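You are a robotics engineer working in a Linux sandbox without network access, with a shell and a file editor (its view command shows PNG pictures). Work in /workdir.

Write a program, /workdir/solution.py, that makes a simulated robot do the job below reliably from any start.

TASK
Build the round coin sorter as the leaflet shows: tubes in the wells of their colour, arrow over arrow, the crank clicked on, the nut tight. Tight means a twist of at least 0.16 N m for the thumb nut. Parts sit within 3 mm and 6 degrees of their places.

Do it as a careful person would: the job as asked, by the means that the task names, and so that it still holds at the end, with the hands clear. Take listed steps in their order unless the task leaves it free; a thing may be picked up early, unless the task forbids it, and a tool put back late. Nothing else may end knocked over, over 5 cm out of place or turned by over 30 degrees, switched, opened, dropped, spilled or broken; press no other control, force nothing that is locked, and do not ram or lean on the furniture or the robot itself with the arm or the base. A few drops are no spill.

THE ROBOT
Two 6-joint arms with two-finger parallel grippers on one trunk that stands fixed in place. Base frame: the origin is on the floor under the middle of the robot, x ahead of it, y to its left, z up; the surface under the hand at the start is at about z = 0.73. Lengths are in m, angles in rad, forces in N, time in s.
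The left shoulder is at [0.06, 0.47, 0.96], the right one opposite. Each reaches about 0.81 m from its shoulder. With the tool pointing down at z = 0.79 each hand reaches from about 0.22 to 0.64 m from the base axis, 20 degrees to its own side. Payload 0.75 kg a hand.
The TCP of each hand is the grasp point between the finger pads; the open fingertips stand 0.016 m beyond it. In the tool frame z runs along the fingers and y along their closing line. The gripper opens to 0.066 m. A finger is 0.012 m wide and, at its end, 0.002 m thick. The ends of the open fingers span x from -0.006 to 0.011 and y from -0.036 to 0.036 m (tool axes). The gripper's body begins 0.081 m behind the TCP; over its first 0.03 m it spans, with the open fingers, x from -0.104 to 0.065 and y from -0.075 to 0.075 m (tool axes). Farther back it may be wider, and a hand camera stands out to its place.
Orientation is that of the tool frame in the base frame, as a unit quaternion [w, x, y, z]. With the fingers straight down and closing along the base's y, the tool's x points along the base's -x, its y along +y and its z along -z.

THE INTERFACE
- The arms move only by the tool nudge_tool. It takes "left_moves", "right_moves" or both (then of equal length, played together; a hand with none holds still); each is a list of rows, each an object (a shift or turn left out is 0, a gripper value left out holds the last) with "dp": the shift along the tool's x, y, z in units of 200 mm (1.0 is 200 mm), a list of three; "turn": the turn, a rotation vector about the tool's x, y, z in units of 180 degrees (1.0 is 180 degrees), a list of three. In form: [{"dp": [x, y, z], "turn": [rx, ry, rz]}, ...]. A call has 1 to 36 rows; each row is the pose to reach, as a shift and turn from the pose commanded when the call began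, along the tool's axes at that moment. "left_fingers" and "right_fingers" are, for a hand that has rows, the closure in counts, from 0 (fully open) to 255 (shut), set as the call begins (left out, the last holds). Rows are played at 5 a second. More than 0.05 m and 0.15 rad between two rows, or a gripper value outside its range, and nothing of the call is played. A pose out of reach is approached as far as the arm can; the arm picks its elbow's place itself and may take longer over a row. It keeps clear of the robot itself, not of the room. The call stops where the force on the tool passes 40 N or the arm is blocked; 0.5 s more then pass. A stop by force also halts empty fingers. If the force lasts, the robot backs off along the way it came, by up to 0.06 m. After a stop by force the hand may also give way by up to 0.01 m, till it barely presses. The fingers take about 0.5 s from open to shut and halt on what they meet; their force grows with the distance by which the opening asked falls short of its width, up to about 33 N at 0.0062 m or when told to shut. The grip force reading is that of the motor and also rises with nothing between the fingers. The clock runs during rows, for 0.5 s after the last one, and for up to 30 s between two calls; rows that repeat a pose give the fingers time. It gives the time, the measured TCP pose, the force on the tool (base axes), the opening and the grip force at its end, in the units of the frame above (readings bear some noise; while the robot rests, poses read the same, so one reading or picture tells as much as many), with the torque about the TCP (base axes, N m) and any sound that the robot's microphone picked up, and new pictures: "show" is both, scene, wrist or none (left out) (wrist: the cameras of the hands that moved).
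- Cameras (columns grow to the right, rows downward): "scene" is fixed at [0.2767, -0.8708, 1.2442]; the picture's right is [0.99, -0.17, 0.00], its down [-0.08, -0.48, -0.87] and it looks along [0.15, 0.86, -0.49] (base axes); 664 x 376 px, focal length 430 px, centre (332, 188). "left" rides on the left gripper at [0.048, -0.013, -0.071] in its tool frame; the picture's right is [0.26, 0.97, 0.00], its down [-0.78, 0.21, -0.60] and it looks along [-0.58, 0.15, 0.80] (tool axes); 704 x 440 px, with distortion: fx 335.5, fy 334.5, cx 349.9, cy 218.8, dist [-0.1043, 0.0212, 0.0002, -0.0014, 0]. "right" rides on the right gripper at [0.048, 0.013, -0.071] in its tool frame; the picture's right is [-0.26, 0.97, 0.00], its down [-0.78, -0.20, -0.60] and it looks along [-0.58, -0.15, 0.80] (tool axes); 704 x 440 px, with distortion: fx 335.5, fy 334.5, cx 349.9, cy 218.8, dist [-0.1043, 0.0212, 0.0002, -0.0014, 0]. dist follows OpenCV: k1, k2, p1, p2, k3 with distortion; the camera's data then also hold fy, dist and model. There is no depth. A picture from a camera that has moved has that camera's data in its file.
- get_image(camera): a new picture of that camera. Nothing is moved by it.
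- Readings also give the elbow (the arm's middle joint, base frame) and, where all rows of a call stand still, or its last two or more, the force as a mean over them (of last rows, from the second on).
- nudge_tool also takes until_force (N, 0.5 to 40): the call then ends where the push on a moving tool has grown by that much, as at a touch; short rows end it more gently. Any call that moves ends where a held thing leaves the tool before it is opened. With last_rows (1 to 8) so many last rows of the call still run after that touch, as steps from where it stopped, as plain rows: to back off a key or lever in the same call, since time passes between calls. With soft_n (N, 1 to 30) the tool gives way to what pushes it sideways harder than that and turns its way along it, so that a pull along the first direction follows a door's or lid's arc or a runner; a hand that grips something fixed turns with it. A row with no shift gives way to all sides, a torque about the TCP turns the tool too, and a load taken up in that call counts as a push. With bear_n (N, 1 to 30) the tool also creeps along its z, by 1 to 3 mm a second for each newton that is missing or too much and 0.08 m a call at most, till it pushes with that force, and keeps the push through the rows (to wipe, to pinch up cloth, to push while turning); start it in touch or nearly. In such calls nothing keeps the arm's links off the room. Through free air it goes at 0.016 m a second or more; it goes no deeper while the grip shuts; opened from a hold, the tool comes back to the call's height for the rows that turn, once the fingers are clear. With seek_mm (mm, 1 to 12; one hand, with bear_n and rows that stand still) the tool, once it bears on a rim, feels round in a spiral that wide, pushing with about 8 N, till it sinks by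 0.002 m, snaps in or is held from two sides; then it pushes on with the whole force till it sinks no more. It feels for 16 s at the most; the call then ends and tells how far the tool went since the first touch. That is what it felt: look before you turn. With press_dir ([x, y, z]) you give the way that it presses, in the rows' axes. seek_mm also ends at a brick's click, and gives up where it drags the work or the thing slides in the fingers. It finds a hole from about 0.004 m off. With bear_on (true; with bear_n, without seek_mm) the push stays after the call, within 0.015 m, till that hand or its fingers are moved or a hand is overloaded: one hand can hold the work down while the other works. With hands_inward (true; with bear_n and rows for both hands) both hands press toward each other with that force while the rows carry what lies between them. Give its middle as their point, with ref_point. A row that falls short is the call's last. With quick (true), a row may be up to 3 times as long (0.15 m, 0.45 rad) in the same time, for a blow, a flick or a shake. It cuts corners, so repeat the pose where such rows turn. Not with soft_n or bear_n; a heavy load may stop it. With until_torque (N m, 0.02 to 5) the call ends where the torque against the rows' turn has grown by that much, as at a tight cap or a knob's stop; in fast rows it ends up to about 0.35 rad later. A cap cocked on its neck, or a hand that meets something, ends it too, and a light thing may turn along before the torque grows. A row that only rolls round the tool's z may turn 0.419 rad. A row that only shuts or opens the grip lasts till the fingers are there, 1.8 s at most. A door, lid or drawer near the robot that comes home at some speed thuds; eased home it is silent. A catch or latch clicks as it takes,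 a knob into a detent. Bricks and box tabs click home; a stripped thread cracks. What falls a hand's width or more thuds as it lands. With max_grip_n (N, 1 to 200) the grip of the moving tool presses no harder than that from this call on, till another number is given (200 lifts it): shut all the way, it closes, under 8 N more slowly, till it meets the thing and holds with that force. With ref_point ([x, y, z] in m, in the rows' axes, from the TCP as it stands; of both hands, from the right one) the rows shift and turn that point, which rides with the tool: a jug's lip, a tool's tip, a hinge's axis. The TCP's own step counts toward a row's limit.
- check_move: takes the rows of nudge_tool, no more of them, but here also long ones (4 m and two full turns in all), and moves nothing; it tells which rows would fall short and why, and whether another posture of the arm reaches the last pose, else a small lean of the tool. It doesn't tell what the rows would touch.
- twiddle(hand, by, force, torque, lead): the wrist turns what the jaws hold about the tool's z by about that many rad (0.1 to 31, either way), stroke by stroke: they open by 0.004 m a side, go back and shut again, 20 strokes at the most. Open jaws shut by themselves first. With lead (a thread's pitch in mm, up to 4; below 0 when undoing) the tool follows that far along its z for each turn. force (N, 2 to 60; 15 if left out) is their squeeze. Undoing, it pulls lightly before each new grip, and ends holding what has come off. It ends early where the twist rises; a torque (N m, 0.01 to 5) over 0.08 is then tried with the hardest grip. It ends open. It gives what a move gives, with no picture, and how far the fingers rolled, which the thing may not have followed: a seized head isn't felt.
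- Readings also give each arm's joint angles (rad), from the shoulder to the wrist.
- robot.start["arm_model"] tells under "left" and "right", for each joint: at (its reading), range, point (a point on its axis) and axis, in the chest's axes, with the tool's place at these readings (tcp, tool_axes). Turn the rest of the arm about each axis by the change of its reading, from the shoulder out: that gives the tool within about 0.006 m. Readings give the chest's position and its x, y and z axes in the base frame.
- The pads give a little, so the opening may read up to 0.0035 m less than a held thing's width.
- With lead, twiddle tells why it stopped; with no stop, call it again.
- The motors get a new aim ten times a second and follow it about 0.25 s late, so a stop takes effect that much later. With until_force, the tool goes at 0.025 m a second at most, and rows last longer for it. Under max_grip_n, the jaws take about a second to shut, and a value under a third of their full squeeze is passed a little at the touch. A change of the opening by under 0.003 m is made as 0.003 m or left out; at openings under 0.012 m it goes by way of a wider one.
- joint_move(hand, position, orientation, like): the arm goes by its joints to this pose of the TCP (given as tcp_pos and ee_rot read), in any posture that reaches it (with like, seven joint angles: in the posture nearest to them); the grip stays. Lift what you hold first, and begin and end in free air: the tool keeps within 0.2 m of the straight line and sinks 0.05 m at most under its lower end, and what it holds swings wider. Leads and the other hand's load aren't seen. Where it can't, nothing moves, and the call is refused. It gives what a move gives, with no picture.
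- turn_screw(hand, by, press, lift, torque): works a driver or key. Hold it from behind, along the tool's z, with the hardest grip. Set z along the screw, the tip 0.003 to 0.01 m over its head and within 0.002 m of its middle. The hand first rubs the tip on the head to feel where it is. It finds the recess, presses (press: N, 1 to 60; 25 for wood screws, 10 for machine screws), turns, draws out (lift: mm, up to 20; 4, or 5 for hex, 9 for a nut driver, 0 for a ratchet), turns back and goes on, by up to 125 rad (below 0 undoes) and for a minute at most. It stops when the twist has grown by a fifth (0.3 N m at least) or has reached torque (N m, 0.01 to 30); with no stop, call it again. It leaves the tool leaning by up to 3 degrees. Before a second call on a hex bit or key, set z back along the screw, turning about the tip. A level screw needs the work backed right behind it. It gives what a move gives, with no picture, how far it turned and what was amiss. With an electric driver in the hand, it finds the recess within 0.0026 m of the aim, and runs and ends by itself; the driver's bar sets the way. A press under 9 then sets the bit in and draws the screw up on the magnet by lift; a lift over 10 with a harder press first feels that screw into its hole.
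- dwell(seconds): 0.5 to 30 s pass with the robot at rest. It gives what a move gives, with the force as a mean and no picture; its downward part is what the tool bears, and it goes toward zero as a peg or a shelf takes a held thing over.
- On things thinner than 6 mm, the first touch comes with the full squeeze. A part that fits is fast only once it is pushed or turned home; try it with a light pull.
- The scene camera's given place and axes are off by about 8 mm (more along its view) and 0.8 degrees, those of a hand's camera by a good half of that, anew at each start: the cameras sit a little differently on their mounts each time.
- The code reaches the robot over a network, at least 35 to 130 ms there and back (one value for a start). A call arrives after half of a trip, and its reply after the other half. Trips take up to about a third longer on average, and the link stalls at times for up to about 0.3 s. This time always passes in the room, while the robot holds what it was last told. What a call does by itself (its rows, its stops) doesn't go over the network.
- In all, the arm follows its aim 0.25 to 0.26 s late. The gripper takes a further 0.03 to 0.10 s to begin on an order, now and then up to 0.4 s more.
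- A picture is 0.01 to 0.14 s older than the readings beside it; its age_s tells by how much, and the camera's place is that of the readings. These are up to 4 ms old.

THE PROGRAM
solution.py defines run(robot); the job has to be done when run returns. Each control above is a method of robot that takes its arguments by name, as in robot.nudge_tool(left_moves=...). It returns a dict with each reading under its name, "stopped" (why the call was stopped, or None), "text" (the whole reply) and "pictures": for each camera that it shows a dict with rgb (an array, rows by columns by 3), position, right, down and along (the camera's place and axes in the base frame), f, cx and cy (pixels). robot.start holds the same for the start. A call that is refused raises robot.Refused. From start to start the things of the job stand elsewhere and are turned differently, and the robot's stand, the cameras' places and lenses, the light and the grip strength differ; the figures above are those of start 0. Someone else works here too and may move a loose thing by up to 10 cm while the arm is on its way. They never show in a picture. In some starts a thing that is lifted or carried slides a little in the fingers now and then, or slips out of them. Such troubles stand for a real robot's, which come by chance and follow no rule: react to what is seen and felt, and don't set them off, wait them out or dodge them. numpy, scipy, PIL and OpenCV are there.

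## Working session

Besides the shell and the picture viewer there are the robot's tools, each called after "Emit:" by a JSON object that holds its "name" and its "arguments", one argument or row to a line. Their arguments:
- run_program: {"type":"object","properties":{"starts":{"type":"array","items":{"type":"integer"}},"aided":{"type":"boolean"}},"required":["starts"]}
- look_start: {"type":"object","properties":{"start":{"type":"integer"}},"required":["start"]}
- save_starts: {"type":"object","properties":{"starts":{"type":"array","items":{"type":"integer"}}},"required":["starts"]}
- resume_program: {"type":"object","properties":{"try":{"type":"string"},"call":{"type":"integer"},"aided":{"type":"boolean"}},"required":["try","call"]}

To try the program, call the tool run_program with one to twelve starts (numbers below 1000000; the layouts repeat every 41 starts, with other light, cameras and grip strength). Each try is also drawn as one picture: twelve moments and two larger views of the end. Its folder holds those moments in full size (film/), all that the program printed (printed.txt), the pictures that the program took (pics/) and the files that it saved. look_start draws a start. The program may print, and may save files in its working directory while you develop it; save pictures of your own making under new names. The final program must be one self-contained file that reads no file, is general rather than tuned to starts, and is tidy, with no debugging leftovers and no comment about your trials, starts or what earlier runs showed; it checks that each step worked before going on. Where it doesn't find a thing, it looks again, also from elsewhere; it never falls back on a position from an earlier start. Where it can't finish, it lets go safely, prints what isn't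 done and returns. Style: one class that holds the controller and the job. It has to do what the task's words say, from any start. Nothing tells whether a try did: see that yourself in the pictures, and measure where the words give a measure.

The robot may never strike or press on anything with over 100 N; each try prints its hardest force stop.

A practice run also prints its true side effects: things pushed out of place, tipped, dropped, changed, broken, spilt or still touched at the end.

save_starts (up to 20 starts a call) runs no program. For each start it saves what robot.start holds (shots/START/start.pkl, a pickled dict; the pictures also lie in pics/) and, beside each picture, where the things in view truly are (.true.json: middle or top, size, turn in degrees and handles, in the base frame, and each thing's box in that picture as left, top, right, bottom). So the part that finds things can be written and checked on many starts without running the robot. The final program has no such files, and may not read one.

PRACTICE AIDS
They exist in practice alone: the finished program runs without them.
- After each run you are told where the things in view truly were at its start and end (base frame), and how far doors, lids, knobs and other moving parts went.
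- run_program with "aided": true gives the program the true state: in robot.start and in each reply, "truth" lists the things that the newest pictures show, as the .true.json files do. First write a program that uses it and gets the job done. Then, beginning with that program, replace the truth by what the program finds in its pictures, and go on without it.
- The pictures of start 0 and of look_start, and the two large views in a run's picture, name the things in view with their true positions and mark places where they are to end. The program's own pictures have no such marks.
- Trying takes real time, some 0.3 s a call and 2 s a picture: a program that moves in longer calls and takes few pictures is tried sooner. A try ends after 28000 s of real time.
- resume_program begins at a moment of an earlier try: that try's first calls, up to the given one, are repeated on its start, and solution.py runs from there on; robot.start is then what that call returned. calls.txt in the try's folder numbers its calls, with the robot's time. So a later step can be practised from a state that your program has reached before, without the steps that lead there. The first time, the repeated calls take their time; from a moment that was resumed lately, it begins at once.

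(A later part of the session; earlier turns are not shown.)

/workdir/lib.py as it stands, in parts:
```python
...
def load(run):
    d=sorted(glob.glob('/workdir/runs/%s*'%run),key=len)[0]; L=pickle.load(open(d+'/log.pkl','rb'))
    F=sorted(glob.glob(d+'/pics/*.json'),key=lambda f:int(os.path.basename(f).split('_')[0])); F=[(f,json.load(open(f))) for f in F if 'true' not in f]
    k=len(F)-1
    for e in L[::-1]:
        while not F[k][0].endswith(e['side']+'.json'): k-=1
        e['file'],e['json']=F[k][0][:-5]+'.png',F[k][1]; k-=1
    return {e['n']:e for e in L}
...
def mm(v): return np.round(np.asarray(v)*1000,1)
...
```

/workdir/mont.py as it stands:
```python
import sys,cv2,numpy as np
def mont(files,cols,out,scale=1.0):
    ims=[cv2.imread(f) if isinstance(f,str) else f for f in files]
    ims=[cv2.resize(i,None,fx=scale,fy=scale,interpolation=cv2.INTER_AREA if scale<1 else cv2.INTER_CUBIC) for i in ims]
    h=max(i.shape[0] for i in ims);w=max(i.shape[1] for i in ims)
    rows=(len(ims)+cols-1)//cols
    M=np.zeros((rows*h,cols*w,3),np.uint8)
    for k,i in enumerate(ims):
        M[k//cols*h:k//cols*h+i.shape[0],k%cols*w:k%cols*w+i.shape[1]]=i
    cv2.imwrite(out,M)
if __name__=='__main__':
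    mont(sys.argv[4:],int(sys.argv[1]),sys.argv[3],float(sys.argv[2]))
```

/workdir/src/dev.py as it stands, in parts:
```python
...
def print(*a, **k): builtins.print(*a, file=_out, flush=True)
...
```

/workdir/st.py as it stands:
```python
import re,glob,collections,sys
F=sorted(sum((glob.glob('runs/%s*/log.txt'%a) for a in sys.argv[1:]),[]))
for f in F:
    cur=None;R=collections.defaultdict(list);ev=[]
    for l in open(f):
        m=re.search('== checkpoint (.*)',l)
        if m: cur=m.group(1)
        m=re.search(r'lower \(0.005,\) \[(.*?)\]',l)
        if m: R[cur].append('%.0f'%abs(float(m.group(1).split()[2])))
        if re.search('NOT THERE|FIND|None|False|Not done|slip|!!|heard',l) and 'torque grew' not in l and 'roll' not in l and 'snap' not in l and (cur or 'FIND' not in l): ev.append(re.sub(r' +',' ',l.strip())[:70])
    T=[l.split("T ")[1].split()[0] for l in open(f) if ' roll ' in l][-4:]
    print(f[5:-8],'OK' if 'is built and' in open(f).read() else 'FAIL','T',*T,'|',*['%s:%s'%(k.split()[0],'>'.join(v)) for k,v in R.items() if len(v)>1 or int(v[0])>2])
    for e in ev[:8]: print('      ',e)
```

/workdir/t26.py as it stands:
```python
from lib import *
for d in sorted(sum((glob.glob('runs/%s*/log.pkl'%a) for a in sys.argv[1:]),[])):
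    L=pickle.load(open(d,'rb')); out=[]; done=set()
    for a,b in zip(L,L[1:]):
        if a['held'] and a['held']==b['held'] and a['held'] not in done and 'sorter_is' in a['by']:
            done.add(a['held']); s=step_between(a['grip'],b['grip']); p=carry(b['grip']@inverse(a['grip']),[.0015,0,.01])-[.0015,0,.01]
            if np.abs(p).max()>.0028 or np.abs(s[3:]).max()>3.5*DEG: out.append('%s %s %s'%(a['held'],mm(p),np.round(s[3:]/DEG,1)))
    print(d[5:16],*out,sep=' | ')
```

Emit:
{"name": "run_program", "arguments": {
  "starts": [91,92,93,94,95,96,97,98,99,100,101,123]
}}

```text
start 91: the program ran to its end; ended at 1061 s after 591 calls; force stops 0; side effects: none; picture: runs/042_start91/film.png
truly, at the start (base frame, m): round coin sorter base middle [0.491, 0.061, 0.741], turned -89.0 degrees; five pence tube middle [0.45, 0.428, 0.771], turned -90.0 degrees; one penny tube middle [0.37, 0.494, 0.771], turned -90.0 degrees; twenty pence tube middle [0.45, 0.296, 0.771], turned -90.0 degrees; one pound tube middle [0.37, 0.362, 0.771], turned -90.0 degrees; ten pence tube middle [0.45, 0.494, 0.771], turned -90.0 degrees; two pence tube middle [0.37, 0.428, 0.771], turned -90.0 degrees; fifty pence tube middle [0.37, 0.296, 0.771], turned -90.0 degrees; two pound tube middle [0.45, 0.362, 0.771], turned -90.0 degrees; pillar middle [0.555, 0.35, 0.78], turned -90.0 degrees; pillar middle [0.62, 0.35, 0.78], turned -90.0 degrees; pillar middle [0.555, 0.29, 0.78], turned -90.0 degrees; pillar middle [0.62, 0.29, 0.78], turned -90.0 degrees; gauge plate middle [0.56, -0.189, 0.766], turned -92.0 degrees; hopper ring middle [0.383, -0.285, 0.746], turned -92.0 degrees; coin wheel middle [0.59, 0.457, 0.747], turned -90.0 degrees
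truly, at the end (base frame, m): round coin sorter base middle [0.398, 0.026, 0.741], turned -91.0 degrees; five pence tube middle [0.352, 0.006, 0.773], turned -91.0 degrees; one penny tube middle [0.38, -0.021, 0.773], turned -91.0 degrees; twenty pence tube middle [0.42, -0.023, 0.773], turned -91.0 degrees; one pound tube middle [0.448, 0.005, 0.773], turned -91.0 degrees; ten pence tube middle [0.45, 0.044, 0.773], turned -104.0 degrees; two pence tube middle [0.423, 0.073, 0.773], turned -91.0 degrees; fifty pence tube middle [0.382, 0.075, 0.773], turned -92.0 degrees; two pound tube middle [0.353, 0.047, 0.773], turned -91.0 degrees; pillar middle [0.462, -0.038, 0.784], turned -77.0 degrees; pillar middle [0.338, -0.036, 0.784], turned -103.0 degrees; pillar middle [0.464, 0.086, 0.784], turned -78.0 degrees; pillar middle [0.34, 0.09, 0.784], turned -72.0 degrees; gauge plate middle [0.393, 0.027, 0.848], turned -91.0 degrees; hopper ring middle [0.401, 0.026, 0.832], turned -91.0 degrees; coin wheel middle [0.4, 0.026, 0.833], turned -87.0 degrees
real 1908 s built 19

start 92: the program ran to its end; ended at 1100 s after 611 calls; force stops 0; side effects: none; picture: runs/042_start92/film.png
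truly, at the start (base frame, m): round coin sorter base middle [0.503, 0.059, 0.741], turned -92.0 degrees; five pence tube middle [0.45, 0.428, 0.771], turned -90.0 degrees; one penny tube middle [0.37, 0.494, 0.771], turned -90.0 degrees; twenty pence tube middle [0.45, 0.296, 0.771], turned -90.0 degrees; one pound tube middle [0.37, 0.362, 0.771], turned -90.0 degrees; ten pence tube middle [0.45, 0.494, 0.771], turned -90.0 degrees; two pence tube middle [0.37, 0.428, 0.771], turned -90.0 degrees; fifty pence tube middle [0.37, 0.296, 0.771], turned -90.0 degrees; two pound tube middle [0.45, 0.362, 0.771], turned -90.0 degrees; pillar middle [0.555, 0.35, 0.78], turned -90.0 degrees; pillar middle [0.62, 0.35, 0.78], turned -90.0 degrees; pillar middle [0.555, 0.29, 0.78], turned -90.0 degrees; pillar middle [0.62, 0.29, 0.78], turned -90.0 degrees; gauge plate middle [0.562, -0.148, 0.766], turned -92.0 degrees; hopper ring middle [0.385, -0.245, 0.746], turned -92.0 degrees; coin wheel middle [0.59, 0.457, 0.747], turned -90.0 degrees
truly, at the end (base frame, m): round coin sorter base middle [0.398, 0.058, 0.741], turned -90.0 degrees; five pence tube middle [0.352, 0.039, 0.773], turned -91.0 degrees; one penny tube middle [0.38, 0.011, 0.773], turned -91.0 degrees; twenty pence tube middle [0.42, 0.011, 0.773], turned -91.0 degrees; one pound tube middle [0.448, 0.038, 0.773], turned -91.0 degrees; ten pence tube middle [0.449, 0.078, 0.773], turned -90.0 degrees; two pence tube middle [0.42, 0.107, 0.773], turned -91.0 degrees; fifty pence tube middle [0.38, 0.107, 0.773], turned -94.0 degrees; two pound tube middle [0.352, 0.079, 0.773], turned -91.0 degrees; pillar middle [0.462, -0.004, 0.784], turned -81.0 degrees; pillar middle [0.338, -0.004,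 0.784], turned -102.0 degrees; pillar middle [0.463, 0.121, 0.784], turned -81.0 degrees; pillar middle [0.339, 0.121, 0.784], turned -79.0 degrees; gauge plate middle [0.392, 0.059, 0.848], turned -90.0 degrees; hopper ring middle [0.4, 0.059, 0.832], turned -90.0 degrees; coin wheel middle [0.4, 0.058, 0.833], turned -94.0 degrees
real 2004 s built 19

start 93: the program ran to its end; ended at 1061 s after 588 calls; force stops 0; side effects: none; picture: runs/042_start93/film.png
truly, at the start (base frame, m): round coin sorter base middle [0.507, -0.036, 0.741], turned -85.0 degrees; five pence tube middle [0.45, 0.328, 0.771], turned -90.0 degrees; one penny tube middle [0.37, 0.394, 0.771], turned -90.0 degrees; twenty pence tube middle [0.45, 0.196, 0.771], turned -90.0 degrees; one pound tube middle [0.37, 0.262, 0.771], turned -90.0 degrees; ten pence tube middle [0.45, 0.394, 0.771], turned -90.0 degrees; two pence tube middle [0.37, 0.328, 0.771], turned -90.0 degrees; fifty pence tube middle [0.37, 0.196, 0.771], turned -90.0 degrees; two pound tube middle [0.45, 0.262, 0.771], turned -90.0 degrees; pillar middle [0.555, 0.25, 0.78], turned -90.0 degrees; pillar middle [0.62, 0.25, 0.78], turned -90.0 degrees; pillar middle [0.555, 0.19, 0.78], turned -90.0 degrees; pillar middle [0.62, 0.19, 0.78], turned -90.0 degrees; gauge plate middle [0.569, -0.267, 0.766], turned -87.0 degrees; hopper ring middle [0.4, -0.377, 0.746], turned -87.0 degrees; coin wheel middle [0.59, 0.357, 0.747], turned -90.0 degrees
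truly, at the end (base frame, m): round coin sorter base middle [0.422, 0.032, 0.741], turned -94.0 degrees; five pence tube middle [0.374, 0.016, 0.773], turned -92.0 degrees; one penny tube middle [0.401, -0.015, 0.773], turned -94.0 degrees; one pound tube middle [0.47, 0.008, 0.773], turned -95.0 degrees; ten pence tube middle [0.474, 0.049, 0.773], turned -93.0 degrees; two pence tube middle [0.447, 0.079, 0.773], turned -94.0 degrees; fifty pence tube middle [0.408, 0.081, 0.773], turned -95.0 degrees; two pound tube middle [0.378, 0.056, 0.773], turned -93.0 degrees; pillar middle [0.482, -0.035, 0.784], turned -81.0 degrees; pillar middle [0.357, -0.026, 0.784], turned -86.0 degrees; pillar middle [0.491, 0.089, 0.784], turned -115.0 degrees; pillar middle [0.366, 0.099, 0.784], turned -74.0 degrees; gauge plate middle [0.415, 0.033, 0.848], turned -94.0 degrees; hopper ring middle [0.424, 0.032, 0.832], turned -94.0 degrees; coin wheel middle [0.424, 0.032, 0.833], turned -96.0 degrees; collar middle [0.423, 0.032, 0.859], turned -175.0 degrees
real 1955 s built 19

start 94: the program ran to its end; ended at 1029 s after 570 calls; force stops 0; side effects: none; picture: runs/042_start94/film.png
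truly, at the start (base frame, m): round coin sorter base middle [0.507, -0.047, 0.741], turned -92.0 degrees; five pence tube middle [0.45, 0.328, 0.771], turned -90.0 degrees; one penny tube middle [0.37, 0.394, 0.771], turned -90.0 degrees; twenty pence tube middle [0.45, 0.196, 0.771], turned -90.0 degrees; one pound tube middle [0.37, 0.262, 0.771], turned -90.0 degrees; ten pence tube middle [0.45, 0.394, 0.771], turned -90.0 degrees; two pence tube middle [0.37, 0.328, 0.771], turned -90.0 degrees; fifty pence tube middle [0.37, 0.196, 0.771], turned -90.0 degrees; two pound tube middle [0.45, 0.262, 0.771], turned -90.0 degrees; pillar middle [0.555, 0.25, 0.78], turned -90.0 degrees; pillar middle [0.62, 0.25, 0.78], turned -90.0 degrees; pillar middle [0.555, 0.19, 0.78], turned -90.0 degrees; pillar middle [0.62, 0.19, 0.78], turned -90.0 degrees; gauge plate middle [0.562, -0.303, 0.766], turned -92.0 degrees; hopper ring middle [0.385, -0.4, 0.746], turned -92.0 degrees; coin wheel middle [0.59, 0.357, 0.747], turned -90.0 degrees
truly, at the end (base frame, m): round coin sorter base middle [0.402, 0.029, 0.741], turned -94.0 degrees; five pence tube middle [0.355, 0.013, 0.773], turned -93.0 degrees; one penny tube middle [0.381, -0.018, 0.773], turned -95.0 degrees; twenty pence tube middle [0.42, -0.021, 0.773], turned -95.0 degrees; one pound tube middle [0.45, 0.005, 0.773], turned -96.0 degrees; ten pence tube middle [0.454, 0.045, 0.773], turned -94.0 degrees; two pence tube middle [0.428, 0.074, 0.773], turned -95.0 degrees; fifty pence tube middle [0.387, 0.078, 0.773], turned -94.0 degrees; two pound tube middle [0.358, 0.051, 0.773], turned -92.0 degrees; pillar middle [0.461, -0.038, 0.784], turned -84.0 degrees; pillar middle [0.337, -0.029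, 0.784], turned -81.0 degrees; pillar middle [0.471, 0.086, 0.784], turned -82.0 degrees; pillar middle [0.347, 0.095, 0.784], turned -93.0 degrees; gauge plate middle [0.396, 0.029, 0.848], turned -94.0 degrees; hopper ring middle [0.404, 0.028, 0.832], turned -94.0 degrees; coin wheel middle [0.404, 0.029, 0.833], turned -94.0 degrees
real 1828 s built 19

start 95: the program ran to its end; ended at 1046 s after 575 calls; force stops 0; side effects: none; picture: runs/042_start95/film.png
truly, at the start (base frame, m): round coin sorter base middle [0.468, 0.021, 0.741], turned -93.0 degrees; five pence tube middle [0.4, 0.378, 0.771], turned -90.0 degrees; one penny tube middle [0.32, 0.444, 0.771], turned -90.0 degrees; twenty pence tube middle [0.4, 0.246, 0.771], turned -90.0 degrees; one pound tube middle [0.32, 0.312, 0.771], turned -90.0 degrees; ten pence tube middle [0.4, 0.444, 0.771], turned -90.0 degrees; two pence tube middle [0.32, 0.378, 0.771], turned -90.0 degrees; fifty pence tube middle [0.32, 0.246, 0.771], turned -90.0 degrees; two pound tube middle [0.4, 0.312, 0.771], turned -90.0 degrees; pillar middle [0.505, 0.3, 0.78], turned -90.0 degrees; pillar middle [0.57, 0.3, 0.78], turned -90.0 degrees; pillar middle [0.505, 0.24, 0.78], turned -90.0 degrees; pillar middle [0.57, 0.24, 0.78], turned -90.0 degrees; gauge plate middle [0.524, -0.193, 0.766], turned -91.0 degrees; hopper ring middle [0.348, -0.29, 0.746], turned -91.0 degrees; coin wheel middle [0.54, 0.407, 0.747], turned -90.0 degrees
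truly, at the end (base frame, m): round coin sorter base middle [0.365, 0.016, 0.741], turned -90.0 degrees; five pence tube middle [0.319, -0.003, 0.773], turned -88.0 degrees; one penny tube middle [0.348, -0.032, 0.773], turned -91.0 degrees; one pound tube middle [0.415, -0.004, 0.773], turned -87.0 degrees; ten pence tube middle [0.415, 0.036, 0.773], turned -87.0 degrees; two pence tube middle [0.388, 0.064, 0.773], turned -90.0 degrees; fifty pence tube middle [0.347, 0.064, 0.773], turned -90.0 degrees; two pound tube middle [0.32, 0.036, 0.773], turned -88.0 degrees; pillar middle [0.429, -0.047, 0.784], turned -79.0 degrees; pillar middle [0.305, -0.046, 0.784], turned -104.0 degrees; pillar middle [0.43, 0.079, 0.784], turned -101.0 degrees; pillar middle [0.305, 0.078, 0.784], turned -99.0 degrees; gauge plate middle [0.359, 0.016, 0.848], turned -91.0 degrees; hopper ring middle [0.367, 0.016, 0.832], turned -91.0 degrees; coin wheel middle [0.367, 0.015, 0.833], turned -94.0 degrees; collar middle [0.367, 0.016, 0.859], turned -95.0 degrees
real 1839 s built 19

start 96: the program ran to its end; ended at 1001 s after 569 calls; force stops 0; side effects: none; picture: runs/042_start96/film.png
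truly, at the start (base frame, m): round coin sorter base middle [0.439, -0.033, 0.741], turned -83.0 degrees; five pence tube middle [0.4, 0.328, 0.771], turned -90.0 degrees; one penny tube middle [0.32, 0.394, 0.771], turned -90.0 degrees; twenty pence tube middle [0.4, 0.196, 0.771], turned -90.0 degrees; one pound tube middle [0.32, 0.262, 0.771], turned -90.0 degrees; ten pence tube middle [0.4, 0.394, 0.771], turned -90.0 degrees; two pence tube middle [0.32, 0.328, 0.771], turned -90.0 degrees; fifty pence tube middle [0.32, 0.196, 0.771], turned -90.0 degrees; two pound tube middle [0.4, 0.262, 0.771], turned -90.0 degrees; pillar middle [0.505, 0.25, 0.78], turned -90.0 degrees; pillar middle [0.57, 0.25, 0.78], turned -90.0 degrees; pillar middle [0.505, 0.19, 0.78], turned -90.0 degrees; pillar middle [0.57, 0.19, 0.78], turned -90.0 degrees; gauge plate middle [0.506, -0.276, 0.766], turned -90.0 degrees; hopper ring middle [0.332, -0.377, 0.746], turned -90.0 degrees; coin wheel middle [0.54, 0.357, 0.747], turned -90.0 degrees
truly, at the end (base frame, m): round coin sorter base middle [0.353, 0.011, 0.741], turned -92.0 degrees; five pence tube middle [0.307, -0.008, 0.773], turned -92.0 degrees; one penny tube middle [0.334, -0.036, 0.773], turned -91.0 degrees; twenty pence tube middle [0.374, -0.038, 0.773], turned -92.0 degrees; one pound tube middle [0.403, -0.011, 0.773], turned -93.0 degrees; ten pence tube middle [0.404, 0.029, 0.773], turned -92.0 degrees; two pence tube middle [0.377, 0.058, 0.773], turned -92.0 degrees; fifty pence tube middle [0.337, 0.06, 0.773], turned -92.0 degrees; two pound tube middle [0.308, 0.032, 0.773], turned -89.0 degrees; pillar middle [0.416, -0.053, 0.784], turned -81.0 degrees; pillar middle [0.291, -0.05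, 0.784], turned -106.0 degrees; pillar middle [0.42, 0.07, 0.784], turned -102.0 degrees; pillar middle [0.296, 0.075, 0.784], turned -81.0 degrees; gauge plate middle [0.348, 0.01, 0.848], turned -92.0 degrees; hopper ring middle [0.356, 0.01, 0.832], turned -92.0 degrees; coin wheel middle [0.356, 0.01, 0.833], turned -92.0 degrees
real 1893 s built 19

start 97: the program ran to its end; ended at 964 s after 546 calls; force stops 0; side effects: none; picture: runs/042_start97/film.png
truly, at the start (base frame, m): round coin sorter base middle [0.434, -0.028, 0.741], turned -101.0 degrees; five pence tube middle [0.4, 0.328, 0.771], turned -90.0 degrees; one penny tube middle [0.32, 0.394, 0.771], turned -90.0 degrees; twenty pence tube middle [0.4, 0.196, 0.771], turned -90.0 degrees; one pound tube middle [0.32, 0.262, 0.771], turned -90.0 degrees; ten pence tube middle [0.4, 0.394, 0.771], turned -90.0 degrees; two pence tube middle [0.32, 0.328, 0.771], turned -90.0 degrees; fifty pence tube middle [0.32, 0.196, 0.771], turned -90.0 degrees; two pound tube middle [0.4, 0.262, 0.771], turned -90.0 degrees; pillar middle [0.505, 0.25, 0.78], turned -90.0 degrees; pillar middle [0.57, 0.25, 0.78], turned -90.0 degrees; pillar middle [0.505, 0.19, 0.78], turned -90.0 degrees; pillar middle [0.57, 0.19, 0.78], turned -90.0 degrees; gauge plate middle [0.514, -0.249, 0.766], turned -92.0 degrees; hopper ring middle [0.337, -0.346, 0.746], turned -92.0 degrees; coin wheel middle [0.54, 0.357, 0.747], turned -90.0 degrees
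truly, at the end (base frame, m): round coin sorter base middle [0.359, 0.013, 0.741], turned -96.0 degrees; five pence tube middle [0.312, -0.003, 0.773], turned -94.0 degrees; one penny tube middle [0.337, -0.033, 0.773], turned -94.0 degrees; twenty pence tube middle [0.377, -0.036, 0.773], turned -95.0 degrees; one pound tube middle [0.407, -0.011, 0.773], turned -94.0 degrees; ten pence tube middle [0.411, 0.028, 0.773], turned -94.0 degrees; two pence tube middle [0.386, 0.058, 0.773], turned -96.0 degrees; fifty pence tube middle [0.346, 0.063, 0.773], turned -95.0 degrees; two pound tube middle [0.316, 0.037, 0.773], turned -94.0 degrees; pillar middle [0.417, -0.055, 0.784], turned -106.0 degrees; pillar middle [0.293, -0.043, 0.784], turned -131.0 degrees; pillar middle [0.43, 0.069, 0.784], turned -86.0 degrees; pillar middle [0.305, 0.08, 0.784], turned -85.0 degrees; gauge plate middle [0.353, 0.014, 0.848], turned -96.0 degrees; hopper ring middle [0.361, 0.013, 0.832], turned -96.0 degrees; coin wheel middle [0.361, 0.013, 0.833], turned -96.0 degrees
real 1757 s built 19

start 98: the program ran to its end; ended at 1835 s after 843 calls; force stops 4, the hardest at 40 N; side effects: none; picture: runs/042_start98/film.png
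truly, at the start (base frame, m): round coin sorter base middle [0.457, 0.122, 0.741], turned -87.0 degrees; five pence tube middle [0.4, 0.478, 0.771], turned -90.0 degrees; one penny tube middle [0.32, 0.544, 0.771], turned -90.0 degrees; twenty pence tube middle [0.4, 0.346, 0.771], turned -90.0 degrees; one pound tube middle [0.32, 0.412, 0.771], turned -90.0 degrees; ten pence tube middle [0.4, 0.544, 0.771], turned -90.0 degrees; two pence tube middle [0.32, 0.478, 0.771], turned -90.0 degrees; fifty pence tube middle [0.32, 0.346, 0.771], turned -90.0 degrees; two pound tube middle [0.4, 0.412, 0.771], turned -90.0 degrees; pillar middle [0.505, 0.4, 0.78], turned -90.0 degrees; pillar middle [0.57, 0.4, 0.78], turned -90.0 degrees; pillar middle [0.505, 0.34, 0.78], turned -90.0 degrees; pillar middle [0.57, 0.34, 0.78], turned -90.0 degrees; gauge plate middle [0.507, -0.117, 0.766], turned -88.0 degrees; hopper ring middle [0.336, -0.224, 0.746], turned -88.0 degrees; coin wheel middle [0.54, 0.507, 0.747], turned -90.0 degrees
truly, at the end (base frame, m): round coin sorter base middle [0.392, 0.017, 0.741], turned -92.0 degrees; five pence tube middle [0.346, -0.001, 0.773], turned -92.0 degrees; one penny tube middle [0.374, -0.03, 0.773], turned -93.0 degrees; twenty pence tube middle [0.413, -0.032, 0.773], turned -92.0 degrees; one pound tube middle [0.442, -0.004, 0.773], turned -92.0 degrees; ten pence tube middle [0.443, 0.036, 0.773], turned -93.0 degrees; two pence tube middle [0.416, 0.064, 0.773], turned -94.0 degrees; fifty pence tube middle [0.376, 0.066, 0.773], turned -93.0 degrees; two pound tube middle [0.347, 0.039, 0.773], turned -92.0 degrees; pillar middle [0.455, -0.046, 0.784], turned -91.0 degrees; pillar middle [0.33, -0.043,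 0.784], turned -92.0 degrees; pillar middle [0.459, 0.078, 0.784], turned -92.0 degrees; pillar middle [0.334, 0.081, 0.784], turned -92.0 degrees; gauge plate middle [0.488, -0.161, 0.766], turned -88.0 degrees; hopper ring middle [0.317, -0.268, 0.746], turned -89.0 degrees; coin wheel middle [0.54, 0.507, 0.747], turned -90.0 degrees
FAILED RuntimeError('the gauge plate could not be put in')
real 2968 s built 13

start 99: the program ran to its end; ended at 1056 s after 577 calls; force stops 0; side effects: none; picture: runs/042_start99/film.png
truly, at the start (base frame, m): round coin sorter base middle [0.407, -0.073, 0.741], turned -89.0 degrees; five pence tube middle [0.35, 0.278, 0.771], turned -90.0 degrees; one penny tube middle [0.27, 0.344, 0.771], turned -90.0 degrees; twenty pence tube middle [0.35, 0.146, 0.771], turned -90.0 degrees; one pound tube middle [0.27, 0.212, 0.771], turned -90.0 degrees; ten pence tube middle [0.35, 0.344, 0.771], turned -90.0 degrees; two pence tube middle [0.27, 0.278, 0.771], turned -90.0 degrees; fifty pence tube middle [0.27, 0.146, 0.771], turned -90.0 degrees; two pound tube middle [0.35, 0.212, 0.771], turned -90.0 degrees; pillar middle [0.455, 0.2, 0.78], turned -90.0 degrees; pillar middle [0.52, 0.2, 0.78], turned -90.0 degrees; pillar middle [0.455, 0.14, 0.78], turned -90.0 degrees; pillar middle [0.52, 0.14, 0.78], turned -90.0 degrees; gauge plate middle [0.474, -0.296, 0.766], turned -90.0 degrees; hopper ring middle [0.301, -0.399, 0.746], turned -90.0 degrees; coin wheel middle [0.49, 0.307, 0.747], turned -90.0 degrees
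truly, at the end (base frame, m): round coin sorter base middle [0.312, 0.001, 0.741], turned -92.0 degrees; five pence tube middle [0.266, -0.017, 0.773], turned -94.0 degrees; one penny tube middle [0.293, -0.047, 0.773], turned -94.0 degrees; twenty pence tube middle [0.333, -0.048, 0.773], turned -93.0 degrees; one pound tube middle [0.362, -0.021, 0.773], turned -95.0 degrees; ten pence tube middle [0.364, 0.019, 0.773], turned -91.0 degrees; two pence tube middle [0.336, 0.049, 0.773], turned -92.0 degrees; fifty pence tube middle [0.297, 0.05, 0.773], turned -93.0 degrees; two pound tube middle [0.268, 0.023, 0.773], turned -94.0 degrees; pillar middle [0.374, -0.063, 0.784], turned -82.0 degrees; pillar middle [0.25, -0.059, 0.784], turned -106.0 degrees; pillar middle [0.38, 0.061, 0.784], turned -88.0 degrees; pillar middle [0.255, 0.065, 0.784], turned -102.0 degrees; gauge plate middle [0.307, 0.002, 0.848], turned -92.0 degrees; hopper ring middle [0.315, 0.002, 0.832], turned -92.0 degrees; coin wheel middle [0.315, 0.002, 0.833], turned -90.0 degrees
real 1924 s built 19

start 100: the program ran to its end; ended at 1062 s after 582 calls; force stops 0; side effects: none; picture: runs/042_start100/film.png
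truly, at the start (base frame, m): round coin sorter base middle [0.506, -0.041, 0.741], turned -94.0 degrees; five pence tube middle [0.45, 0.328, 0.771], turned -90.0 degrees; one penny tube middle [0.37, 0.394, 0.771], turned -90.0 degrees; twenty pence tube middle [0.45, 0.196, 0.771], turned -90.0 degrees; one pound tube middle [0.37, 0.262, 0.771], turned -90.0 degrees; ten pence tube middle [0.45, 0.394, 0.771], turned -90.0 degrees; two pence tube middle [0.37, 0.328, 0.771], turned -90.0 degrees; fifty pence tube middle [0.37, 0.196, 0.771], turned -90.0 degrees; two pound tube middle [0.45, 0.262, 0.771], turned -90.0 degrees; pillar middle [0.555, 0.25, 0.78], turned -90.0 degrees; pillar middle [0.62, 0.25, 0.78], turned -90.0 degrees; pillar middle [0.555, 0.19, 0.78], turned -90.0 degrees; pillar middle [0.62, 0.19, 0.78], turned -90.0 degrees; gauge plate middle [0.568, -0.25, 0.766], turned -91.0 degrees; hopper ring middle [0.393, -0.35, 0.746], turned -91.0 degrees; coin wheel middle [0.59, 0.357, 0.747], turned -90.0 degrees
truly, at the end (base frame, m): round coin sorter base middle [0.414, 0.029, 0.741], turned -97.0 degrees; five pence tube middle [0.366, 0.016, 0.773], turned -97.0 degrees; one penny tube middle [0.391, -0.016, 0.773], turned -97.0 degrees; one pound tube middle [0.462, 0.002, 0.773], turned -97.0 degrees; ten pence tube middle [0.467, 0.042, 0.773], turned -99.0 degrees; two pence tube middle [0.443, 0.074, 0.773], turned -105.0 degrees; fifty pence tube middle [0.403, 0.08, 0.773], turned -99.0 degrees; two pound tube middle [0.372, 0.055, 0.773], turned -96.0 degrees; pillar middle [0.47, -0.04, 0.784], turned -86.0 degrees; pillar middle [0.348, -0.025, 0.784], turned -87.0 degrees; pillar middle [0.487, 0.082, 0.784], turned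 -90.0 degrees; pillar middle [0.363, 0.098, 0.784], turned -86.0 degrees; gauge plate middle [0.409, 0.03, 0.848], turned -98.0 degrees; hopper ring middle [0.417, 0.029, 0.832], turned -98.0 degrees; coin wheel middle [0.416, 0.029, 0.833], turned -97.0 degrees; collar middle [0.417, 0.029, 0.859], turned 56.0 degrees
real 1942 s built 19

start 101: the program ran to its end; ended at 1018 s after 564 calls; force stops 0; side effects: none; picture: runs/042_start101/film.png
truly, at the start (base frame, m): round coin sorter base middle [0.47, 0.001, 0.741], turned -91.0 degrees; five pence tube middle [0.4, 0.378, 0.771], turned -90.0 degrees; one penny tube middle [0.32, 0.444, 0.771], turned -90.0 degrees; twenty pence tube middle [0.4, 0.246, 0.771], turned -90.0 degrees; one pound tube middle [0.32, 0.312, 0.771], turned -90.0 degrees; ten pence tube middle [0.4, 0.444, 0.771], turned -90.0 degrees; two pence tube middle [0.32, 0.378, 0.771], turned -90.0 degrees; fifty pence tube middle [0.32, 0.246, 0.771], turned -90.0 degrees; two pound tube middle [0.4, 0.312, 0.771], turned -90.0 degrees; pillar middle [0.505, 0.3, 0.78], turned -90.0 degrees; pillar middle [0.57, 0.3, 0.78], turned -90.0 degrees; pillar middle [0.505, 0.24, 0.78], turned -90.0 degrees; pillar middle [0.57, 0.24, 0.78], turned -90.0 degrees; gauge plate middle [0.515, -0.225, 0.766], turned -93.0 degrees; hopper ring middle [0.336, -0.318, 0.746], turned -93.0 degrees; coin wheel middle [0.54, 0.407, 0.747], turned -90.0 degrees
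truly, at the end (base frame, m): round coin sorter base middle [0.352, 0.016, 0.741], turned -90.0 degrees; five pence tube middle [0.307, -0.003, 0.773], turned -89.0 degrees; twenty pence tube middle [0.375, -0.032, 0.773], turned -91.0 degrees; one pound tube middle [0.402, -0.005, 0.773], turned -94.0 degrees; ten pence tube middle [0.403, 0.036, 0.773], turned -90.0 degrees; two pence tube middle [0.374, 0.064, 0.773], turned -90.0 degrees; fifty pence tube middle [0.335, 0.064, 0.773], turned -90.0 degrees; two pound tube middle [0.307, 0.036, 0.773], turned -89.0 degrees; pillar middle [0.416, -0.047, 0.784], turned -101.0 degrees; pillar middle [0.293, -0.046, 0.784], turned -102.0 degrees; pillar middle [0.417, 0.078, 0.784], turned -80.0 degrees; pillar middle [0.293, 0.078, 0.784], turned -101.0 degrees; gauge plate middle [0.346, 0.016, 0.848], turned -90.0 degrees; hopper ring middle [0.355, 0.015, 0.832], turned -90.0 degrees; coin wheel middle [0.355, 0.016, 0.833], turned -91.0 degrees; collar middle [0.355, 0.016, 0.859], turned -100.0 degrees
real 1942 s built 19

start 123: the program ran to its end; ended at 959 s after 549 calls; force stops 0; side effects: none; picture: runs/042_start123/film.png
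truly, at the start (base frame, m): round coin sorter base middle [0.474, -0.06, 0.741], turned -90.0 degrees; five pence tube middle [0.4, 0.278, 0.771], turned -90.0 degrees; one penny tube middle [0.32, 0.344, 0.771], turned -90.0 degrees; twenty pence tube middle [0.4, 0.146, 0.771], turned -90.0 degrees; one pound tube middle [0.32, 0.212, 0.771], turned -90.0 degrees; ten pence tube middle [0.4, 0.344, 0.771], turned -90.0 degrees; two pence tube middle [0.32, 0.278, 0.771], turned -90.0 degrees; fifty pence tube middle [0.32, 0.146, 0.771], turned -90.0 degrees; two pound tube middle [0.4, 0.212, 0.771], turned -90.0 degrees; pillar middle [0.505, 0.2, 0.78], turned -90.0 degrees; pillar middle [0.57, 0.2, 0.78], turned -90.0 degrees; pillar middle [0.505, 0.14, 0.78], turned -90.0 degrees; pillar middle [0.57, 0.14, 0.78], turned -90.0 degrees; gauge plate middle [0.508, -0.288, 0.766], turned -90.0 degrees; hopper ring middle [0.334, -0.39, 0.746], turned -90.0 degrees; coin wheel middle [0.54, 0.307, 0.747], turned -90.0 degrees
truly, at the end (base frame, m): round coin sorter base middle [0.355, -0.007, 0.741], turned -94.0 degrees; five pence tube middle [0.308, -0.024, 0.773], turned -93.0 degrees; one penny tube middle [0.334, -0.053, 0.773], turned -94.0 degrees; twenty pence tube middle [0.374, -0.057, 0.773], turned -95.0 degrees; one pound tube middle [0.404, -0.03, 0.773], turned -96.0 degrees; ten pence tube middle [0.406, 0.01, 0.773], turned -94.0 degrees; two pence tube middle [0.38, 0.041, 0.773], turned -92.0 degrees; fifty pence tube middle [0.34, 0.043, 0.773], turned -94.0 degrees; two pound tube middle [0.311, 0.016, 0.773], turned -96.0 degrees; pillar middle [0.416, -0.072, 0.784], turned -82.0 degrees; pillar middle [0.291, -0.065, 0.784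], turned -84.0 degrees; pillar middle [0.424, 0.051, 0.784], turned -82.0 degrees; pillar middle [0.299, 0.059, 0.784], turned -106.0 degrees; gauge plate middle [0.349, -0.007, 0.848], turned -94.0 degrees; hopper ring middle [0.358, -0.007, 0.832], turned -94.0 degrees; coin wheel middle [0.358, -0.007, 0.833], turned -91.0 degrees
real 1789 s built 19
```

```bash
cd /workdir; python3 st.py 042; python3 t26.py 042 | grep '|'
```

```text
042_start100 OK T 0.08 0.19 0.36 0.37 | fourth:14>0
042_start101 OK T 0.08 0.23 0.25 0.31 | white:10>1
042_start123 OK T 0.11 0.23 0.31 0.26 |
042_start91 OK T 0.05 0.17 0.33 0.39 |
       [472 829] spot collar None
       [505 875] spot thumb nut None
042_start92 OK T 0.04 0.02 0.24 0.32 | thumb:10>1
       [463 813] spot collar None
       [505 872] grasp thumb nut False 0.0 27.4
       [509 878] spot thumb nut None
042_start93 OK T 0.05 0.14 0.34 0.32 |
       [62 145] base right None
       [99 236] FIND sorter 9.4 [423.4 36. 751.8] y-3.8 l0.0 n608 s0.22 d[-1.
042_start94 OK T 0.03 0.19 0.3 0.35 |
       [386 681] sorter n152 s0.38 d[-0.5 -0.1 3.1] r[ 0.3 -0.1 -0.6] NOT THE
       [488 846] grasp thumb nut False 0.4 27.4
       [492 852] spot thumb nut None
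042_start95 OK T 0.13 0.21 0.28 0.29 |
042_start96 OK T 0.09 0.14 0.32 0.34 | yellow:12>0
042_start97 OK T 0.03 0.08 0.27 0.29 |
       [355 621] sorter n49 s0.37 d[0.5 1.8 0.1] r[ 0. -0. -0.6] NOT THERE
042_start98 FAIL T |
       [9 16] base right None
       [18 37] base left None
       !! stopped 75 stopped in row 7 (left hand): the force on the tool pass
       !! stopped 77 stopped in row 6 (left hand): the force on the tool pass
       !! stopped 94 stopped in row 7 (left hand): the force on the tool pass
       !! stopped 96 stopped in row 7 (left hand): the force on the tool pass
       [472 1018] spot gauge plate None
       [534 1151] spot gauge plate None
042_start99 OK T 0.2 0.18 0.26 0.29 |
042_start93 | hopper ring [ 0.  -0.1  6.7] [ 0.1 -0.   0.1]
042_start94 | second pillar [ 0.  -0.3  8.3] [ 0.  -1.3  0. ]
042_start95 | fourth pillar [-0.8  0.5  5.4] [0.2 0.1 0.7] | gauge plate [ 0.3 -0.2  1. ] [-0.6 -0.8 -3.7]
042_start96 | hopper ring [-0.7  1.1  0.5] [ 0.3 -3.6 -4.3]
```

```bash
cd /workdir; awk '/checkpoint purple/{exit} {print}' runs/042_start98/log.txt | cut -c1-200 | grep -v "  base \| settle" | head -90
```

```text
[15 28] cal right misfit 4.4 {0, 2} [ 0.   0.3  0.  -1.6  2.  -0.5] [-7.9 -3.7  4.2] [-0.3  0.5  0. ] [  8.7 -15.6   0.8   0.1] [ 0. -0.  8.] gains [ 91.  98. 111.] [ 510.7 -121.   752. ] y1.1 l0.0
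[28 74] cal left misfit 4.4 {0, 2, 5} [ 0.   0.2  0.3 -3.2 -1.5 -1.9] [  3.7   0.2 -15.9] [-0.3  0.6 -0. ] [ 6.2  5.1 -0.1 -6.2] [ 0.  -0.   0.7] gains [ 95. 100. 105.] [469.6 130.9 752. ] y3.7 l0.0
[30 78]   spot purple tube [325.1 418.5 733.4] y0.0 l0.0 
[30 78]   spot green tube [406.8 353.8 732.8] y0.0 l0.0 
[30 78]   spot yellow tube [405.4 419.8 733.5] y0.0 l0.0 
[30 78]   spot teal tube [326.3 352.3 733.4] y0.0 l0.0 
[32 83]   spot first pillar [510.5 348.3 735.3] y0.0 l0.0 
[32 83]   spot second pillar [575.1 409.8 733.8] y0.0 l0.0 
[32 83]   spot third pillar [509.7 408.  735. ] y0.0 l0.0 
[34 88]   spot orange tube [322.7 550.4 732.9] y0.0 l0.0 
[34 88]   spot red tube [323.7 484.5 732.9] y0.0 l0.0 
[34 88]   spot coin wheel [542.5 516.3 733.9] y1.0 l0.0 
[36 93]   spot blue tube [404.3 485.5 733.4] y0.0 l0.0 
[36 93]   spot white tube [403.1 551.7 733. ] y0.0 l0.0 
[36 93]   spot fourth pillar [575.6 350.3 735.1] y0.0 l0.0 
[39 98]   spot thumb nut [ 520.4 -259.2  737.2] y29.3 l0.0 
[47 124]   spot collar [ 468.9 -136.3  735.5] y0.0 l0.0 
[61 175] spot for base [402.7  24.5 752. ] y0.0 l0.0
[64 184]   sorter n593 s0.97 d[-0.1 -0.   0. ] r[-0.  0. -0.] 
[64 184]   plan base left yaw -45 tilt 8 stretch 0.552 0.582
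[68 190]    lower (0.015,) [-1.2  1.7 -0.6] [0.1 0.2 0.1] off [  0.3  -5.2 -11.2   0.3  -5.   -3. ] [-7.4, 6.4, 3.6] 0.0258
[71 193]   grasp base True 12.6 14.0
   !! stopped 75 stopped in row 7 (left hand): the force on the tool passed its limit at 40 N (the readings are from after the stop); the commanded pose is now the measured one
   !! stopped 77 stopped in row 6 (left hand): the force on the tool passed its limit at 40 N (the readings are from after the stop); the commanded pose is now the measured one
[83 214]   FIND sorter 47.6 [422.8  51.1 751.6] y0.3 l0.0 n643 s0.22 d[-0.3  2.7  2.7] r[-0.1 -0.   0.9]
[85 217]   sorter n588 s0.96 d[-0.2  0.2  0.4] r[-0.  0. -0.] 
[85 217]   plan base left yaw -45 tilt 8 stretch 0.574 0.582
[88 223]    lower (0.015,) [-1.3  2.6 -1.6] [ 0.5  0.5 -0.2] off [ -0.9 -11.1  -5.7  -4.9  -3.9  -3.9] [-2.7, 2.5, 4.1] 0.0258
[91 226]   grasp base True 12.6 14.0
   !! stopped 94 stopped in row 7 (left hand): the force on the tool passed its limit at 40 N (the readings are from after the stop); the commanded pose is now the measured one
   !! stopped 96 stopped in row 7 (left hand): the force on the tool passed its limit at 40 N (the readings are from after the stop); the commanded pose is now the measured one
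[103 244]   FIND sorter 30.1 [406.5  24.4 751.7] y-0.6 l0.0 n544 s0.17 d[ 1.1 -2.2 -1.6] r[-0.1  0.1  2.9]
[116 302] cal right misfit 46.3 {0, 2, 10, 5} [ 0.1 -6.6 -1.4 -1.9  3.2 -0.5] [-5.6 -3.5  9.2] [-0.4  0.3  0. ] [-204.2  -56.   -89.6  -70. ] [-0.   0.   0.1] gains [ 93. 100. 107.] [388.6  12.5 752. 
[129 363] cal left misfit 46.3 {0, 2, 10, 5} [ 1.5 -0.2  0.4 -3.2 -1.4 -1.9] [  3.6   0.6 -15.8] [-0.3  0.6 -0. ] [ -2.5   7.6  -3.1 -10.4] [-1.3 -2.8  0.2] gains [ 96.  99. 105.] [393.2  13.1 752. ] 
```

```bash
cd /workdir; awk '/checkpoint gauge/{f=1} f' runs/042_start98/log.txt | cut -c1-200 | head -50; for s in 92 94; do awk '/checkpoint thumb/{f=1} f' runs/042_start$s/log.txt | cut -c1-200 | head -14; done
```

```text
[379 797] == checkpoint gauge plate
[468 1009]   spot gauge plate [ 490.9 -169.7  737.8] y1.0 l0.0 
[468 1009]   plan gauge plate right yaw 50 tilt 8 stretch 0.499 0.567
[470 1015]   sorter n287 s0.82 d[-0.4 -3.  -1.5] r[-0.3  0.4 -0.2] 
[470 1015]   plan gauge plate right yaw 50 tilt 4 stretch 0.513 0.578
[472 1018]   spot gauge plate None 
[532 1145]   spot gauge plate [ 491.  -169.8  737.8] y1.0 l0.0 
[532 1145]   plan gauge plate right yaw 50 tilt 4 stretch 0.513 0.578
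[534 1151]   spot gauge plate None 
[594 1279]   spot gauge plate [ 490.8 -169.7  737.6] y1.0 l0.0 
[594 1279]   plan gauge plate right yaw 50 tilt 4 stretch 0.513 0.578
[596 1286]   spot gauge plate None 
[656 1416]   spot gauge plate [ 490.9 -169.7  737.9] y0.9 l0.0 
[656 1416]   plan gauge plate right yaw 50 tilt 4 stretch 0.513 0.578
[658 1422]   spot gauge plate None 
[718 1554]   spot gauge plate [ 490.8 -169.8  737.7] y0.9 l0.0 
[718 1554]   plan gauge plate right yaw 50 tilt 4 stretch 0.513 0.578
[720 1560]   spot gauge plate None 
[780 1690]   spot gauge plate [ 490.7 -169.9  737.8] y1.0 l0.0 
[780 1690]   plan gauge plate right yaw 50 tilt 4 stretch 0.513 0.578
[782 1697]   spot gauge plate None 
[842 1827]   spot gauge plate [ 491.  -169.6  737.6] y0.9 l0.0 
Traceback (most recent call last):
  File "solution.py", line 1515, in build
    try: super().build()
         ~~~~~~~~~~~~~^^
  File "solution.py", line 1389, in build
    self.mount(name)
    ~~~~~~~~~~^^^^^^
  File "solution.py", line 1518, in mount
    s.check(name); super().mount(name)
                   ~~~~~~~~~~~~~^^^^^^
  File "solution.py", line 1367, in mount
    raise RuntimeError(f'the {name} could not be put in')
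RuntimeError: the gauge plate could not be put in
Not done: the gauge plate could not be put in. Parts not in place: gauge plate, hopper ring, coin wheel, crank, collar, thumb nut.
[843 1834] == checkpoint end
[493 853] == checkpoint thumb nut
[493 853]   plan thumb nut right yaw 45 tilt 20 stretch 0.495 0.568
[495 858]   plan thumb nut right yaw 45 tilt 20 stretch 0.494 0.568
[498 862]    settle 2 [ 0.4 -0.   0.7] [ 0.2 -0.1  0.3]
[500 864]    lower (0.015,) [-1.1  0.7 -0.3] [0.2 0.4 0.3] off [  1.2  -8.3 -11.8  -4.9  -6.8  10.3] [-12.0, -2.6, 4.7] 0.0391
[504 868]    settle 4 [ 0.5  0.1 -0.3] [-0.2  0.3  0.3]
[505 872]   grasp thumb nut False 0.0 27.4
[507 875]   plan thumb nut right yaw 45 tilt 20 stretch 0.494 0.568
[509 878]   spot thumb nut None 
[511 882]   spot thumb nut [ 600.6 -214.4  734. ] y17.4 l0.0 
[511 882]   plan thumb nut right yaw 45 tilt 20 stretch 0.543 0.568
[513 886]   plan thumb nut right yaw 45 tilt 20 stretch 0.553 0.568
[516 890]    settle 2 [-0.2 -0.2 -0.2] [0.1 0.5 0.3]
[518 893]    lower (0.015,) [ 0.1  1.2 -0. ] [-0.1  0.2  0.1] off [-0.6 -9.8 -3.1  2.1  4.9 -1.4] [4.2, 1.3, 3.5] 0.0391
[482 832] == checkpoint thumb nut
[482 832]   plan thumb nut right yaw 45 tilt 16 stretch 0.451 0.566
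[484 838]   plan thumb nut right yaw 45 tilt 16 stretch 0.451 0.566
[485 839]    settle 0 [-1.3 -0.7 -0.2] [ 0.   0.  -0.3]
[487 842]    lower (0.015,) [ 1.  -0.2 -0. ] [ 0.   0.1 -0.1] off [ -1.5  -0.   -8.4  10.7   0.8 -13.4] [-0.6, 0.1, 5.1] 0.0391
[487 842]    settle 0 [ 1.  -0.2 -0. ] [ 0.   0.1 -0.1]
[488 846]   grasp thumb nut False 0.4 27.4
[490 849]   plan thumb nut right yaw 45 tilt 16 stretch 0.451 0.566
[492 852]   spot thumb nut None 
[494 854]   spot thumb nut [ 622.9 -418.2  736.6] y-2.7 l0.0 
[494 854]   plan thumb nut right yaw 45 tilt 16 stretch 0.520 0.566
[496 859]   plan thumb nut right yaw 45 tilt 16 stretch 0.520 0.566
[497 860]    settle 0 [0.9 0.8 0.1] [ 0.2 -0.4 -0.4]
[499 863]    lower (0.015,) [-0.3 -0.1  0.4] [-0.2 -0.1  0. ] off [  1.2  -3.6 -16.    6.6  -2.5  -7.3] [-10.9, -0.9, 5.0] 0.0391
```

```bash
cd /workdir; grep -H "grasp .* False" runs/0[2-4]*/log.txt | cut -c1-100; python3 - <<'E'
from lib import *
ims=[]
for r,ns in (('042_start92',(495,509,511)),('042_start94',(484,492,494))):
    L=load(r)
    print(r,[ (n,mm(L[n]['poses'].get('thumb nut',np.eye(4))[:3,3])) for n in ns])
    ims.append(np.hstack([cv2.resize(cv2.imread(L[n]['file']),None,fx=.7,fy=.7) for n in ns]))
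L=load('042_start98'); ns=sorted(L)[:6]; print(ns)
ims.append(np.hstack([cv2.resize(cv2.imread(L[n]['file']),None,fx=.7,fy=.7) for n in ns[:3]]))
ims.append(np.hstack([cv2.resize(cv2.imread(L[n]['file']),None,fx=.7,fy=.7) for n in ns[3:]]))
cv2.imwrite('v/m.png',np.vstack(ims))
E
head -14 runs/042_start98/log.txt | cut -c1-120
```

```text
runs/025_start15/log.txt:[39 89]   grasp base False 26.4 14.0
runs/031_start43/log.txt:[43 85]   grasp base False 25.9 14.0
runs/032_start53/log.txt:[321 592]   grasp fourth pillar False 25.8 14.0
runs/032_start59/log.txt:[322 574]   grasp fourth pillar False 25.9 14.0
runs/032_start59/log.txt:[328 582]   grasp fourth pillar False 25.9 14.0
runs/033_start82/log.txt:[44 91]   grasp base False 26.0 14.0
runs/042_start92/log.txt:[505 872]   grasp thumb nut False 0.0 27.4
runs/042_start94/log.txt:[488 846]   grasp thumb nut False 0.4 27.4
042_start92 [(495, array([ 562.8, -292.9,  733.8])), (509, array([ 562.6, -293.9,  733. ])), (511, array([0., 0., 0.]))]
042_start94 [(484, array([ 567. , -441.5,  735.5])), (492, array([ 567.2, -443.4,  738. ])), (494, array([0., 0., 0.]))]
[5, 7, 9, 11, 13, 15]
[5 7]   base right [ 505.1 -105.1  749.6] y0.5 l3.4
[7 12]   base right [ 504.6 -128.6  750.8] y0.8 l0.4
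[9 16]   base right None
[11 18]   base right [ 496.7 -128.4  749.1] y1.2 l0.3
[13 24]   base right [ 509.4 -119.4  750.8] y0.1 l0.4
[15 28]   base right [ 510.8 -121.7  752.2] y1.5 l0.3
[15 28] cal right misfit 4.4 {0, 2} [ 0.   0.3  0.  -1.6  2.  -0.5] [-7.9 -3.7  4.2] [-0.3  0.5  0. ] [  8.7 -15.6   0.8
[18 37]   base left None
[20 46]   base left [452.7 116.2 730.2] y2.1 l3.3
[22 61]   base left [474.  132.  752.7] y1.6 l0.3
[24 65]   base left [479.2 121.6 750.3] y3.4 l0.1
[26 70]   base left [468.6 131.  751.9] y3.4 l0.1
[28 74]   base left [468.9 131.1 752. ] y3.6 l0.1
[28 74] cal left misfit 4.4 {0, 2, 5} [ 0.   0.2  0.3 -3.2 -1.5 -1.9] [  3.7   0.2 -15.9] [-0.3  0.6 -0. ] [ 6.2  5.1 -0
```

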